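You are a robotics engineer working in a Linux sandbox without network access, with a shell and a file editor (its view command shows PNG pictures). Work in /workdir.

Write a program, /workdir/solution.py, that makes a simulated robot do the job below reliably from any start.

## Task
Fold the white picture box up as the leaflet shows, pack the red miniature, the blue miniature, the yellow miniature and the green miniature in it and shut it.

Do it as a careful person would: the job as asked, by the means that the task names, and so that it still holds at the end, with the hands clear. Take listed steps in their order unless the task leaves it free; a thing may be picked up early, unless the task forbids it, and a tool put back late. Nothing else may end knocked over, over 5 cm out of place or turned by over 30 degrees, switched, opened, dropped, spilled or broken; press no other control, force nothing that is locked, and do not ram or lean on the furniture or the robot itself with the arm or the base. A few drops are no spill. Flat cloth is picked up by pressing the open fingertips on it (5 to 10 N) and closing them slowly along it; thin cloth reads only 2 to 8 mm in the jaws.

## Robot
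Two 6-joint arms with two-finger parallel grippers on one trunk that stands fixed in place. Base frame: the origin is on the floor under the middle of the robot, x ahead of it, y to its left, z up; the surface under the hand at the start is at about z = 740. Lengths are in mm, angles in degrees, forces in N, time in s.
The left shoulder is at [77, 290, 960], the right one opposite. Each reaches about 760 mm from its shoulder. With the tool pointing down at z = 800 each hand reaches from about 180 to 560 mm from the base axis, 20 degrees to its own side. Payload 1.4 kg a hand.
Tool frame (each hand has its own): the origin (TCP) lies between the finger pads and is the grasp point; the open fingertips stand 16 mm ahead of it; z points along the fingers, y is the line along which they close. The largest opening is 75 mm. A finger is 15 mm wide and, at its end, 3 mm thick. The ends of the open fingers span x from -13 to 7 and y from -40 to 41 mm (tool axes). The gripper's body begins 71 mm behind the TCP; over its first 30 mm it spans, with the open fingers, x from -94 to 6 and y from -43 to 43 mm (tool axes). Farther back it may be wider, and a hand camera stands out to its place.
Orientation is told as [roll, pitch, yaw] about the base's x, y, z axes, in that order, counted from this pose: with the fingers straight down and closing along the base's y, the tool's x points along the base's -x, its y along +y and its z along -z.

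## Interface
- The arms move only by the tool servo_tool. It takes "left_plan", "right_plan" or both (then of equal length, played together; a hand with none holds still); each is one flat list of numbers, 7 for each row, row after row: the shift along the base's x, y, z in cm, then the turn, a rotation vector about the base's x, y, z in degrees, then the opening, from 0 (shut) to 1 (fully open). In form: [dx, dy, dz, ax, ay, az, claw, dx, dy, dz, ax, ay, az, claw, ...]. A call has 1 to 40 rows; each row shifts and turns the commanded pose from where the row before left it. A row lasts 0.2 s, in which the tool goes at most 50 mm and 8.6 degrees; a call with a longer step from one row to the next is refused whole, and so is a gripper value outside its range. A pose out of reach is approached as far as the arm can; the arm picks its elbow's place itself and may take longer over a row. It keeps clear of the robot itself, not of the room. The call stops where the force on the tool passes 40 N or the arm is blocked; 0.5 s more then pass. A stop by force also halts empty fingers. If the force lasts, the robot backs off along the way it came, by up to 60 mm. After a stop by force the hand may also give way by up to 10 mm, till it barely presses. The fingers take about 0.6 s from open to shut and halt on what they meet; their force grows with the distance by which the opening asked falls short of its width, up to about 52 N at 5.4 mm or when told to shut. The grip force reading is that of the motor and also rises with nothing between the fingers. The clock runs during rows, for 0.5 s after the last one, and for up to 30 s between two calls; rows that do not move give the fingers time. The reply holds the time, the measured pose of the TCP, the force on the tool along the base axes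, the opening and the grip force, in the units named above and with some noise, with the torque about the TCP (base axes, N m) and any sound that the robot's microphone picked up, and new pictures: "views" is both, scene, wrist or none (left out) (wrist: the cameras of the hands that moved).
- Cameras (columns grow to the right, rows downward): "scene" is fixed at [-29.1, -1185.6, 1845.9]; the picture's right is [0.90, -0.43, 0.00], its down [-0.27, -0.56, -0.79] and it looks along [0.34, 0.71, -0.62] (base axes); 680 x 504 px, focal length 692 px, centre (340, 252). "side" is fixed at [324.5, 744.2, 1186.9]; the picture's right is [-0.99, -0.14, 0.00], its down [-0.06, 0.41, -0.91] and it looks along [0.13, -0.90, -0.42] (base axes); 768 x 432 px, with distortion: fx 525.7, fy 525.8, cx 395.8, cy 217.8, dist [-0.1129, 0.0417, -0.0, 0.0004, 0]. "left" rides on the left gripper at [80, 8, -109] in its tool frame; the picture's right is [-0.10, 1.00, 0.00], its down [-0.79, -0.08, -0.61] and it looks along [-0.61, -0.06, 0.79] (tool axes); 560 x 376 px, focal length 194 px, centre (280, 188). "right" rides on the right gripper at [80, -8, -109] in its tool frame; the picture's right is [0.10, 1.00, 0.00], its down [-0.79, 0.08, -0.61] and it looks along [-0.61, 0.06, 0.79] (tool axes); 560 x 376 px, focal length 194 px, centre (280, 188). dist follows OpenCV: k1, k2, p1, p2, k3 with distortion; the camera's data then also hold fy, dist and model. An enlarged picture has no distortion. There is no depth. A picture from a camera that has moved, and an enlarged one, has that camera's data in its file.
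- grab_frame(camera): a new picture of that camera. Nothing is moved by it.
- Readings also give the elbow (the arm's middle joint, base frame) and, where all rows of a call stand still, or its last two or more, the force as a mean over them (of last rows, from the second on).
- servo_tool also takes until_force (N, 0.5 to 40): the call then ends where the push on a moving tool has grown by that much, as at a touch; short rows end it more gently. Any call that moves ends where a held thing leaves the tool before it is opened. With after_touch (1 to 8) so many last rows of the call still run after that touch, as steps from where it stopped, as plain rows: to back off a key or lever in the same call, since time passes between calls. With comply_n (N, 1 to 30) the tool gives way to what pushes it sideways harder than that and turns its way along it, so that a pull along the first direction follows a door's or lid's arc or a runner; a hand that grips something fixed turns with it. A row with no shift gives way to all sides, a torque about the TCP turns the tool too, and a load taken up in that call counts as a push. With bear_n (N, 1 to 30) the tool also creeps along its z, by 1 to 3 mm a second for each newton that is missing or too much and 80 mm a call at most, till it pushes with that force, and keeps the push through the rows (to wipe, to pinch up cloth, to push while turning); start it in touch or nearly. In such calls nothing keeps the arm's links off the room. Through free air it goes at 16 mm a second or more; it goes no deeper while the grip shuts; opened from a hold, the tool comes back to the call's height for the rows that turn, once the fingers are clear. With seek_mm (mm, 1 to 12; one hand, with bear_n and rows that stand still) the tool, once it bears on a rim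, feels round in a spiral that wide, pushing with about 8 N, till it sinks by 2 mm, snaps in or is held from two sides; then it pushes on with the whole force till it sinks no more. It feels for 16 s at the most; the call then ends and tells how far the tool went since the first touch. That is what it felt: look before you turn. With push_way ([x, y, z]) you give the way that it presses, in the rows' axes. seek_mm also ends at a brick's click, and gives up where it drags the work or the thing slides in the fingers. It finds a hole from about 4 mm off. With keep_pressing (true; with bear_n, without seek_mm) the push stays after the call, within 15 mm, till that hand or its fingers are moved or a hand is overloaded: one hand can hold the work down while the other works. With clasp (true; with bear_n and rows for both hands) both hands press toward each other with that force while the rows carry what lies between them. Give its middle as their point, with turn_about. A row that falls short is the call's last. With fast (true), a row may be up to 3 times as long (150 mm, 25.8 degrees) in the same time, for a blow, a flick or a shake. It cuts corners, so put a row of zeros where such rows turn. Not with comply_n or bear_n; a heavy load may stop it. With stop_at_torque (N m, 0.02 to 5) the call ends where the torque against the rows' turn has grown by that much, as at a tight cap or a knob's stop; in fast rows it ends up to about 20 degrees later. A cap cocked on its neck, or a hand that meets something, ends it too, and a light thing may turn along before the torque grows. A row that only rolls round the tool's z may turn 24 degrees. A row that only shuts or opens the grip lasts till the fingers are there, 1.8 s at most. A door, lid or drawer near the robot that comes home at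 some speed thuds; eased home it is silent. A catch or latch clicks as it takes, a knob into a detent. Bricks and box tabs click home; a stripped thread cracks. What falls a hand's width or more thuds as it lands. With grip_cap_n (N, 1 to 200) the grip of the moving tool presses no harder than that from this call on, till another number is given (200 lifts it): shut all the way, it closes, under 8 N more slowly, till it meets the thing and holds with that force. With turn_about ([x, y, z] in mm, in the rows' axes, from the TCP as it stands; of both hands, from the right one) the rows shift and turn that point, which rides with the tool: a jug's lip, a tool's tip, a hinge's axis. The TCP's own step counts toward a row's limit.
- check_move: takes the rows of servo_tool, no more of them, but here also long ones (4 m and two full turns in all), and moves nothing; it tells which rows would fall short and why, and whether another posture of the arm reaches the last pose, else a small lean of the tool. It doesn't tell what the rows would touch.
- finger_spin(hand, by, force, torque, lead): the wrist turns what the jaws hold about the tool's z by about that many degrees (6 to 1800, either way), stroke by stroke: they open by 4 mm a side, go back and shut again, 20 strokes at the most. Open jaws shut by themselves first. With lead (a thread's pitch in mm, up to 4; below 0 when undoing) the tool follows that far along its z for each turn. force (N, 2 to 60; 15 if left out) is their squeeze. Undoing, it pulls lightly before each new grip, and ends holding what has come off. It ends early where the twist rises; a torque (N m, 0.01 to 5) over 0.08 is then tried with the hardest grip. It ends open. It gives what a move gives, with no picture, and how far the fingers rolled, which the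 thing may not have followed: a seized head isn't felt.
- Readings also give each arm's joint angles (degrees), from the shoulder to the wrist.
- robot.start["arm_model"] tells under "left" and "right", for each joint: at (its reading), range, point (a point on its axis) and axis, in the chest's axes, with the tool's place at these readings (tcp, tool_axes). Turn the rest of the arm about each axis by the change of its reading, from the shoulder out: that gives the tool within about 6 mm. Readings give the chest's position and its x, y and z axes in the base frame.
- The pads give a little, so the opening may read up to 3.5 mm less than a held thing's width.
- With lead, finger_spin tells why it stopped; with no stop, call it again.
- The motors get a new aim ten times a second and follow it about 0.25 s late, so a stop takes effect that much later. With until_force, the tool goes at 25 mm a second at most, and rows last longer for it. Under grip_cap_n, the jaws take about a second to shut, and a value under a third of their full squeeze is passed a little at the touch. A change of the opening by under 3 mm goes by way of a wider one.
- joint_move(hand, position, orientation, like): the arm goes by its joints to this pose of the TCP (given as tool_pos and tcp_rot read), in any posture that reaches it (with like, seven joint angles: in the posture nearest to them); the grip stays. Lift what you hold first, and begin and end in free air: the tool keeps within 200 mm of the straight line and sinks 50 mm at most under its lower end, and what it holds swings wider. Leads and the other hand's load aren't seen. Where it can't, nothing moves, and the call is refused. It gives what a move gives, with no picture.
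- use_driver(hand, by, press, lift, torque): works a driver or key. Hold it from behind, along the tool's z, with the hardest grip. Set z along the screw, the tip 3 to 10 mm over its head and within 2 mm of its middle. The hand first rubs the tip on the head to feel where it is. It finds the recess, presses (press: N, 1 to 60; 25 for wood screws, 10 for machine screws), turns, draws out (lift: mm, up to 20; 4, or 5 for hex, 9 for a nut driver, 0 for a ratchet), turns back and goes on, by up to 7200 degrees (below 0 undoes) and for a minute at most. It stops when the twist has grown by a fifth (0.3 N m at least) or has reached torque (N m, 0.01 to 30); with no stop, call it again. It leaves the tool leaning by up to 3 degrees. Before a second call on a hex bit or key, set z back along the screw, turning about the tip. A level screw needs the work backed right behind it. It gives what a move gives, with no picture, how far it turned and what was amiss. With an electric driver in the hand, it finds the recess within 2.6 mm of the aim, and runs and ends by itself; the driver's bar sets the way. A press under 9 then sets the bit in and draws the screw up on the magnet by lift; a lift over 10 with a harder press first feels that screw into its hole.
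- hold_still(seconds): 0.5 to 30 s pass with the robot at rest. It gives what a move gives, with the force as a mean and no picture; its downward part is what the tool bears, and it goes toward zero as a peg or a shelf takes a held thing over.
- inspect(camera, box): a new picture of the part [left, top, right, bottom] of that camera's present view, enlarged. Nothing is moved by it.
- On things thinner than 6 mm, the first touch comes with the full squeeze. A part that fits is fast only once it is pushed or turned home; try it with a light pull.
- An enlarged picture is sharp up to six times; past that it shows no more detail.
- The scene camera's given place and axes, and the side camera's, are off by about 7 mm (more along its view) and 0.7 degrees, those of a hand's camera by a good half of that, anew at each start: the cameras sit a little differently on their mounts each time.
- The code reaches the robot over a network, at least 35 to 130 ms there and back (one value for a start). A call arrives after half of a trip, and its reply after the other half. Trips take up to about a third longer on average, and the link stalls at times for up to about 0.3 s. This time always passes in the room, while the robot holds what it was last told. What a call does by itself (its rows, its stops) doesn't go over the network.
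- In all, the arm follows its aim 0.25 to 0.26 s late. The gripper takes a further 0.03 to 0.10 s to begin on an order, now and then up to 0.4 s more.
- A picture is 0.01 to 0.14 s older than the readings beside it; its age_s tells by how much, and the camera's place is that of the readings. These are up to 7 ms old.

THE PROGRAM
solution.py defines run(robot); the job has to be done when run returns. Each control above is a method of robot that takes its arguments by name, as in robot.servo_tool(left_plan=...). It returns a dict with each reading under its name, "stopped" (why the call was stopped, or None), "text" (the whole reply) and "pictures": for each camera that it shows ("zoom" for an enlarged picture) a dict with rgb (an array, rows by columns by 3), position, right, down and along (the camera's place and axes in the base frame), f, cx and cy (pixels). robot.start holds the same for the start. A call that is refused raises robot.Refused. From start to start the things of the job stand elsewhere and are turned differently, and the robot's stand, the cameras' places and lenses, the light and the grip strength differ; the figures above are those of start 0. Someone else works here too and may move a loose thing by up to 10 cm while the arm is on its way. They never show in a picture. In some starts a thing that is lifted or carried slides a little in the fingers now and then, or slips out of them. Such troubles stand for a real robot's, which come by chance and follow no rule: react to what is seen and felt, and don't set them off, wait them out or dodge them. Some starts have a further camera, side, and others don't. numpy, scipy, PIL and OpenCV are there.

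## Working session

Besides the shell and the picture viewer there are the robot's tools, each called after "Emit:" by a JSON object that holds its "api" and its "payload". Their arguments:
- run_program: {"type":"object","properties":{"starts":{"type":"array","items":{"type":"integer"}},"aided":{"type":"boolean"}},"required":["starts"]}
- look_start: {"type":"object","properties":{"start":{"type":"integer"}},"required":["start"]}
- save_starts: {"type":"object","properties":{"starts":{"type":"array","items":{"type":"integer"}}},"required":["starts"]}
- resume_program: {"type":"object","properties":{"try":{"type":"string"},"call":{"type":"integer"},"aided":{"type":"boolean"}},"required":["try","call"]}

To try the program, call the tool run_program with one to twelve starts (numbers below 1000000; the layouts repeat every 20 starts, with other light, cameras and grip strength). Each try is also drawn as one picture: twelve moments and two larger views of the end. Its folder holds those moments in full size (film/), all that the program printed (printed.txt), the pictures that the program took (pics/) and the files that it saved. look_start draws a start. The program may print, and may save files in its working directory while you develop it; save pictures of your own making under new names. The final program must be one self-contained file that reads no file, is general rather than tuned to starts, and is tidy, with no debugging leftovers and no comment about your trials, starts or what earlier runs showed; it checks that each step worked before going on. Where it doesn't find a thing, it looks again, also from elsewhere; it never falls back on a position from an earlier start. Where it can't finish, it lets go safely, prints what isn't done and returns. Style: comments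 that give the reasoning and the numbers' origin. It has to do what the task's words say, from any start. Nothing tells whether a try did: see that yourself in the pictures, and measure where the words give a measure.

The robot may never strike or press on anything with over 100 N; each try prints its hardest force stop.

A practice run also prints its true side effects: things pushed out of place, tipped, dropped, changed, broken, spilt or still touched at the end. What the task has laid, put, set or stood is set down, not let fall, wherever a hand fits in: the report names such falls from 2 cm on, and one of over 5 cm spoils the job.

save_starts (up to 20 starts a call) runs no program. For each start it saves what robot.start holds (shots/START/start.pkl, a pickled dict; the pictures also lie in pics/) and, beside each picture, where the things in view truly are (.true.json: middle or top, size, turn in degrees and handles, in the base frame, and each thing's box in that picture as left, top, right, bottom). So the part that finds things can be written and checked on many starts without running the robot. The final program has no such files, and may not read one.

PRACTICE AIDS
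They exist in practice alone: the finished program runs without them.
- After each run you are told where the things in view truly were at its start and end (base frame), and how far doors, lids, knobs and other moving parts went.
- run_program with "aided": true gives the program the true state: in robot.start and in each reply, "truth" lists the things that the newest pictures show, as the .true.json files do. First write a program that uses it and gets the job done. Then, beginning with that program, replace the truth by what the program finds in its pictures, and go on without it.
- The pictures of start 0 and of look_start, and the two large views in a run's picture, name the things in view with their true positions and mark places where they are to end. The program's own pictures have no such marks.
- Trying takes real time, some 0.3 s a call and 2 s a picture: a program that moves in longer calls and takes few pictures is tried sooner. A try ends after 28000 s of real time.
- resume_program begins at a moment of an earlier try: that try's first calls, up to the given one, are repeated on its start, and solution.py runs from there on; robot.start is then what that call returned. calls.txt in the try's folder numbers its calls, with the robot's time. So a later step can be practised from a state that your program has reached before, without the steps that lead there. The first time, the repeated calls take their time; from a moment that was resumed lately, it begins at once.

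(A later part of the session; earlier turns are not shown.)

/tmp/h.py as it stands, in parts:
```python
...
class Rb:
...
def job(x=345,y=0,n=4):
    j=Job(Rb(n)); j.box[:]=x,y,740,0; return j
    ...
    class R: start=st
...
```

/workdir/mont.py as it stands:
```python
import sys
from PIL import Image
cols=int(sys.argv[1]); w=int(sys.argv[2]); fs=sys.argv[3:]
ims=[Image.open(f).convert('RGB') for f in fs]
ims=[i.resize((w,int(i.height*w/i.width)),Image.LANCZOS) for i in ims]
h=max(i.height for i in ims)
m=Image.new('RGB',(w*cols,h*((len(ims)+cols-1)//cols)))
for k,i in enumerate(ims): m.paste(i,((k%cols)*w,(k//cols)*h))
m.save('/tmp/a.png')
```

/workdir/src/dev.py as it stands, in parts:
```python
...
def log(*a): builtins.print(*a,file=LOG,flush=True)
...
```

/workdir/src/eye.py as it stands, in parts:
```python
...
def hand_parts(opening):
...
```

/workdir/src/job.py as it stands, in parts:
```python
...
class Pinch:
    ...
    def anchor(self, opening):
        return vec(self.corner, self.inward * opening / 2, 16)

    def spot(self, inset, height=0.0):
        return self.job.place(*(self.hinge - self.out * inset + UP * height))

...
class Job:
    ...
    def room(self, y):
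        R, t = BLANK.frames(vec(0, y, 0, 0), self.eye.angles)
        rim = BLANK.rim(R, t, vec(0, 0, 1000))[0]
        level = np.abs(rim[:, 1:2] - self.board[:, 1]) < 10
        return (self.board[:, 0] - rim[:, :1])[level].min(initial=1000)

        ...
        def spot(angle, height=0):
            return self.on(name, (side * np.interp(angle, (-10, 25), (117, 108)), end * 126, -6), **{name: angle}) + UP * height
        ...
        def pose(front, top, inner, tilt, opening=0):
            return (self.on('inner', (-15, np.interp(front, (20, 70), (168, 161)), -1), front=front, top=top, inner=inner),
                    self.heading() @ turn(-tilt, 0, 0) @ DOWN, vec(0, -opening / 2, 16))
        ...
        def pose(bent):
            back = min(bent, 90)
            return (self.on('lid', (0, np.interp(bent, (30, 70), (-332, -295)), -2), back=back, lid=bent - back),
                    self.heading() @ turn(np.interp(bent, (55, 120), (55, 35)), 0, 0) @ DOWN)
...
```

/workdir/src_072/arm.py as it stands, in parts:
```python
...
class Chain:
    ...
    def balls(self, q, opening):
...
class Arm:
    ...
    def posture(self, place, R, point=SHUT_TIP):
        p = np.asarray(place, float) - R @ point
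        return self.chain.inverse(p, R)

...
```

```bash
cd /workdir && ./lg 23 == fold_near; ./lg 23 '== roll_front' TROUBLE | head -24;  ./lg 22 '== roll_front' TROUBLE | head -18
```

```text
== locate #0 07:06:51 t=0
== calibrate #0 07:06:52 t=0
v001 #3 lr 0.97 (337 -63 26) off(-1 2 1) 
v003 #6 lr 0.98 (342 -59 26) off(4 6 1) 
== find_board #9 07:07:13 t=12
 g(-3 6 4) g(-4 6 5) r(2 4 0) r(1 6 2) y(-2 6 3) y(-4 7 4) b(0 6 -1) b(-0 7 5)== fold_far_side #13 07:07:23 t=17
 F(2 1 24) F(-6 -2 27) r50/g0 r47/g0 r44/g0 r41/g0 r38/g0 r36/g0 r33/g0 r31/g0 r29/g1v014 #45 l 0.97 (332 2 0) 
 F(-3 2 23) F(-4 -0 26) r51/g3 r50/g3 r48/g4 r47/g7 r47/g7 r46/g9 l39/g1 l39/g8 l38/g15 r37/g1 r37/g4 r36/g13 side+=18 o37.7 g12 e (-8 1 -7) F (5 -1 20)
 side+=58 o34.4 g6 e (-5 -1 -2) F (-4 3 17)
v017 #78 l 0.93 (330 1 0) side+=30 
 F(2 0 22) l34/g10 l34/g10 l34/g19 side+=19 o32.6 g12 e (-0 -3 -2) F (4 -2 12)
 side+=60 o30.0 g19 e (-3 -2 3) F (-4 2 16)
 side+=138 o2.2 g52 e (-4 -5 -1) F (1 -2 16)
v021 #113 l 0.93 (330 -6 1) side+=82 
== fold_near_side #113 07:13:18 t=186
== fold_ears #187 07:17:50 t=320
 ear+=140 o0.0 g40 e (0 5 -0) F (-3 3 1)
 ear+=141 o0.0 g40 e (-1 1 -0) F (-5 3 0)
 ear+=143 o0.0 g40 e (-1 -1 0) F (-1 3 1)
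 ear+=144 o0.0 g40 e (-0 -1 0) F (-0 1 0)
v036 #204 l 0.94 (360 2 -1) ear+=86 
 ear+=148 o0.0 g40 e (-2 3 -2) F (-5 5 1)
 ear+=150 o0.0 g40 e (-2 2 -2) F (-4 3 0)
 ear+=150 o0.0 g41 e (-1 1 -1) F (-5 3 0)
 ear+=153 o0.0 g40 e (1 -0 -0) F (-1 1 0)
v038 #217 l 0.94 (359 3 -1) ear+=92 side+=75 
 ear-=148 o0.0 g40 e (-0 4 -2) F (1 0 2)
 ear-=150 o0.0 g40 e (-1 2 -2) F (0 1 1)
 ear-=150 o0.0 g40 e (0 1 -2) F (1 0 1)
 ear-=151 o0.0 g40 e (-0 0 -2) F (1 1 1)
v040 #230 l 0.89 (357 1 -1) ear-=90 
 heel+=138 o0.0 g40 e (-3 -5 -3) F (-7 -4 1)
 heel+=141 o0.0 g40 e (-3 -2 -3) F (-2 -2 1)
 heel+=142 o0.0 g40 e (-3 -1 -3) F (-2 -1 0)
 heel+=144 o0.0 g40 e (-1 1 -2) F (-1 -2 0)
v043 #248 r 0.94 (361 4 -1) heel+=86 
 heel-=152 o0.0 g40 e (-2 -3 -3) F (1 -0 2)
 heel-=153 o0.0 g40 e (-3 -3 -3) F (-1 -3 1)
 heel-=152 o0.0 g40 e (-1 -1 -3) F (1 -1 -0)
 heel-=152 o0.0 g40 e (-1 -1 -2) F (-0 -1 0)
v045 #261 r 0.90 (361 4 -1) heel-=91 side-=78 
== roll_front #262 07:21:55 t=475
v048 #271 r 0.92 (363 -0 -1) front=5 
 front=81 top=7 inner=6 ear+=92 ear-=90 side+=78 side-=92 o0.0 g40 e (-2 -1 0) F (5 4 -3)
 front=91 top=12 inner=8 ear+=92 ear-=90 side+=78 side-=92 o0.0 g40 e (1 10 3) F (-4 8 7)
 front=91 top=14 inner=8 ear+=92 ear-=90 side+=78 side-=92 o0.0 g40 e (1 11 4) F (-2 10 8)
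 front=91 top=27 inner=10 ear+=94 ear-=90 side+=78 side-=92 o15.5 g0 e (-0 7 2) F (3 1 9)
 front=91 top=41 inner=10 ear+=97 ear-=90 side+=78 side-=92 o31.1 g0 e (-1 4 -1) F (3 1 8)
 front=91 top=59 inner=12 ear+=101 ear-=90 side+=80 side-=92 o30.0 g0 e (-1 6 8) F (2 0 15)
 front=91 top=73 inner=10 ear+=103 ear-=104 side+=85 side-=91 o30.0 g0 e (-2 4 5) F (1 2 14)
 front=91 top=94 inner=6 ear+=103 ear-=104 side+=92 side-=92 o13.3 g24 e (-0 -10 20) F (2 -0 16)
 front=91 top=85 inner=1 ear+=100 ear-=100 side+=88 side-=88 o5.9 g0 e (0 -8 24) F (-1 4 23)
v050 #313 lr 0.58 (357 -22 -2) off(-0 44 1) top=54 side-=82 front=53 side+=82 ERR inner+100 top+27 side-+8 front+45
== seat #313 07:23:42 t=548
 >> 314 left hand OOR: row 12 (row 12: the arm would meet the other arm; short by 3.0 mm and 6.0 degrees)
v051 #316 l 0.39/0.40/0.15 (357 -22 -1) ERR inner+100 top+27 side-+8 front+43
 >> 317 left hand OOR: row 1 (row 1: the arm would meet the other arm; short by 5.0 mm and 8.0 degrees)
 front=53 top=54 inner=1 side+=82 o0.0 g40 e (-6 14 21) F (-2 3 1)
 >> 319 left hand OOR: row 9 (row 9: the arm would meet the other arm; short by 7.0 mm and 0.0 degrees)
== raise_lid #319 07:24:00 t=561
v052 #322 l 0.68 (360 -25 -2) ERR inner+89 top+36 front+42 side-+7
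TROUBLE #323 Trouble('the front wall is not in the fingers') ['raise_lid', 'hold_at', 'take_front']
v054 #328 lr 0.55 (363 -36 -2) off(8 50 1) ERR inner+88 top+36 front+42 side-+7
v055 #331 l 0.53 (364 -41 -2) off(9 45 1) ERR inner+88 top+36 front+41 side-+11
TROUBLE #332 Trouble('the front wall is not in the fingers') ['raise_lid', 'hold_at', 'take_front']
v057 #337 lr 0.54 (364 -55 -3) off(11 52 1) ERR inner+88 top+37 front+44 side-+11
v058 #340 l 0.58 (363 -59 -3) off(10 48 1) ERR inner+88 top+35 front+42 side-+14
TROUBLE #341 Trouble('the front wall is not in the fingers') ['raise_lid', 'hold_at', 'take_front']
v060 #346 lr 0.50 (361 -74 -3) ERR inner+90 top+39 front+41 side-+14
v061 #349 l 0.53 (360 -77 -2) ERR inner+90 top+38 front+40 side-+13
TROUBLE #350 Trouble('the front wall is not in the fingers') ['raise_lid', 'hold_at', 'take_front']
v063 #355 lr 0.58 (357 -91 -3) ERR inner+91 top+41 front+42 side-+13
v064 #358 l 0.53 (356 -96 -3) off(10 47 2) ERR inner+90 top+40 front+42 side-+13
TROUBLE #359 Trouble('the front wall is not in the fingers') ['raise_lid', 'hold_at', 'take_front']
v066 #364 lr 0.57 (356 -111 -3) ERR inner+91 top+42 front+42 side-+13
v067 #367 l 0.51 (355 -116 -3) off(11 46 2) ERR inner+90 top+40 front+41 side-+13
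TROUBLE #368 Trouble('the front wall is not in the fingers') ['raise_lid', 'hold_at', 'take_front']
CRASH RuntimeError('enough')
 at run if not s.attempt(getattr(s,step)): log('GAVE UP'); break
 at attempt self.troubled(trouble)
 at troubled if s.bad>MAXBAD: raise RuntimeError('enough')
== end #368 07:25:45
== roll_front #262 07:21:55 t=475
v048 #271 r 0.92 (363 -0 -1) front=5 
 front=81 top=7 inner=6 ear+=92 ear-=90 side+=78 side-=92 o0.0 g40 e (-2 -1 0) F (5 4 -3)
 front=91 top=12 inner=8 ear+=92 ear-=90 side+=78 side-=92 o0.0 g40 e (1 10 3) F (-4 8 7)
 front=91 top=14 inner=8 ear+=92 ear-=90 side+=78 side-=92 o0.0 g40 e (1 11 4) F (-2 10 8)
 front=91 top=27 inner=10 ear+=94 ear-=90 side+=78 side-=92 o15.5 g0 e (-0 7 2) F (3 1 9)
 front=91 top=41 inner=10 ear+=97 ear-=90 side+=78 side-=92 o31.1 g0 e (-1 4 -1) F (3 1 8)
 front=91 top=59 inner=12 ear+=101 ear-=90 side+=80 side-=92 o30.0 g0 e (-1 6 8) F (2 0 15)
 front=91 top=73 inner=10 ear+=103 ear-=104 side+=85 side-=91 o30.0 g0 e (-2 4 5) F (1 2 14)
 front=91 top=94 inner=6 ear+=103 ear-=104 side+=92 side-=92 o13.3 g24 e (-0 -10 20) F (2 -0 16)
 front=91 top=85 inner=1 ear+=100 ear-=100 side+=88 side-=88 o5.9 g0 e (0 -8 24) F (-1 4 23)
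v050 #313 lr 0.58 (357 -22 -2) off(-0 44 1) top=54 side-=82 front=53 side+=82 ERR inner+100 top+27 side-+8 front+45
== seat #313 07:23:42 t=548
 >> 314 left hand OOR: row 12 (row 12: the arm would meet the other arm; short by 3.0 mm and 6.0 degrees)
v051 #316 l 0.39/0.40/0.15 (357 -22 -1) ERR inner+100 top+27 side-+8 front+43
 >> 317 left hand OOR: row 1 (row 1: the arm would meet the other arm; short by 5.0 mm and 8.0 degrees)
 front=53 top=54 inner=1 side+=82 o0.0 g40 e (-6 14 21) F (-2 3 1)
 >> 319 left hand OOR: row 9 (row 9: the arm would meet the other arm; short by 7.0 mm and 0.0 degrees)
== raise_lid #319 07:24:00 t=561
v052 #322 l 0.68 (360 -25 -2) ERR inner+89 top+36 front+42 side-+7
TROUBLE #323 Trouble('the front wall is not in the fingers') ['raise_lid', 'hold_at', 'take_front']
== roll_front #578 07:30:38 t=933
v093 #587 r 0.85 (360 -1 1) off(-11 -8 -2) front=5 
 front=88 top=6 inner=4 ear+=89 ear-=89 side+=81 side-=92 o0.0 g33 e (-6 -2 -0) F (3 4 -3)
 front=91 top=54 inner=11 ear+=98 ear-=90 side+=81 side-=92 o0.0 g33 e (-5 -1 -3) F (-8 8 5)
 front=91 top=63 inner=11 ear+=101 ear-=90 side+=82 side-=92 o0.0 g32 e (-4 -0 -3) F (-9 7 5)
 front=91 top=66 inner=10 ear+=100 ear-=90 side+=83 side-=92 o16.0 g0 e (1 -3 -3) F (2 -2 4)
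 front=90 top=67 inner=11 ear+=100 ear-=90 side+=83 side-=92 o32.2 g0 e (6 -6 -3) F (3 -5 2)
 front=87 top=75 inner=30 ear+=92 ear-=90 side+=86 side-=92 o30.7 g3 e (6 -0 0) F (2 -3 13)
 front=84 top=78 inner=30 ear+=89 ear-=89 side+=86 side-=86 o30.7 g3 e (5 2 -0) F (2 -3 14)
 front=91 top=88 inner=19 ear+=94 ear-=95 side+=89 side-=89 o11.2 g10 e (5 -1 22) F (2 -1 18)
 front=91 top=94 inner=15 ear+=94 ear-=94 side+=90 side-=90 o8.0 g6 e (6 -2 24) F (-1 2 24)
v095 #629 lr 0.50 (352 -15 2) off(-19 19 -2) inner=14 top=55 side-=82 front=52 side+=85 ERR inner+85 top+25 side-+10 front-40
TROUBLE #629 Trouble('the front stands at 13 degrees') ['roll_front', 'check']
```

```bash
cd /workdir && cat > lg <<'E'
#!/bin/bash
# ./lg START [from-regex [to-regex]]  (first range only)
cd /workdir; awk -v a="${2:-.}" -v b="${3:-NEVER}" 'on&&$0~b{print;exit} $0~a{on=1} on' $(./last $1)/log.txt | sed 's/the held thing left the tool/HL/; s/ (left hand)/L/; s/ (right hand)/R/; s/  */ /g' | grep -v -E '^ >> [0-9]+ row [0-9]+[LR]: HL|^v[0-9]+ #[0-9]+ [lr]+ 0.[7-9][0-9] \([-0-9 ]*\) $' | cut -c1-${W:-200}
E
cd runs/074_start21; python3 ../../mont.py 2 840 v036.jpg v042.jpg v064.jpg v065.jpg; cd /workdir; cat > /tmp/g1.py <<'E'
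exec(open('/tmp/h.py').read())
for name,x in(('side+',338),('side-',362)):
  j=job(x,0)
  for lean in (20,10,0):
    h=Pinch(j,j.left,name,30,lean); s=''
    for roll in (0,51,56,60,64):
        try:
            q=j.left.posture(h.spot(2.8),h.R(roll),h.anchor(2.8)); b=j.left.chain.balls(q,2.8); p,R=j.left.chain.pose(q)
            body=min((np.vstack([pp for pp in hand_parts(2.8)[1::2]+[hand_parts(2.8)[4]]])@R.T+p)[:,2])-740
            s+=' %d:z%.0f/%.0f room%.0f x%.0f;'%(roll,(b[12:,2]-b[12:,3]).min()-740,body,j.left.chain.room(q),(b[:20,0]-b[:20,3]).min())
        except Unreachable as e: s+=' %d:U'%roll
    print(name,lean,s)
E
python3 /tmp/g1.py
```

```text
side+ 20  0:z80/32 room55 x361; 51:z41/12 room40 x188; 56:z33/5 room31 x177; 60:z26/-1 room24 x170; 64:z19/-6 room17 x163;
side+ 10  0:z77/33 room44 x367; 51:z38/15 room51 x195; 56:z31/7 room45 x184; 60:z24/1 room38 x176; 64:z18/-5 room30 x168;
side+ 0  0:z70/34 room33 x373; 51:z33/15 room49 x206; 56:z26/8 room45 x194; 60:z21/2 room42 x186; 64:z14/-4 room39 x179;
side- 20  0:z80/32 room51 x204; 51:z41/12 room9 x270; 56:U 60:U 64:U
side- 10  0:z77/33 room61 x211; 51:U 56:U 60:U 64:U
side- 0  0:z70/34 room53 x217; 51:U 56:U 60:U 64:U
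```

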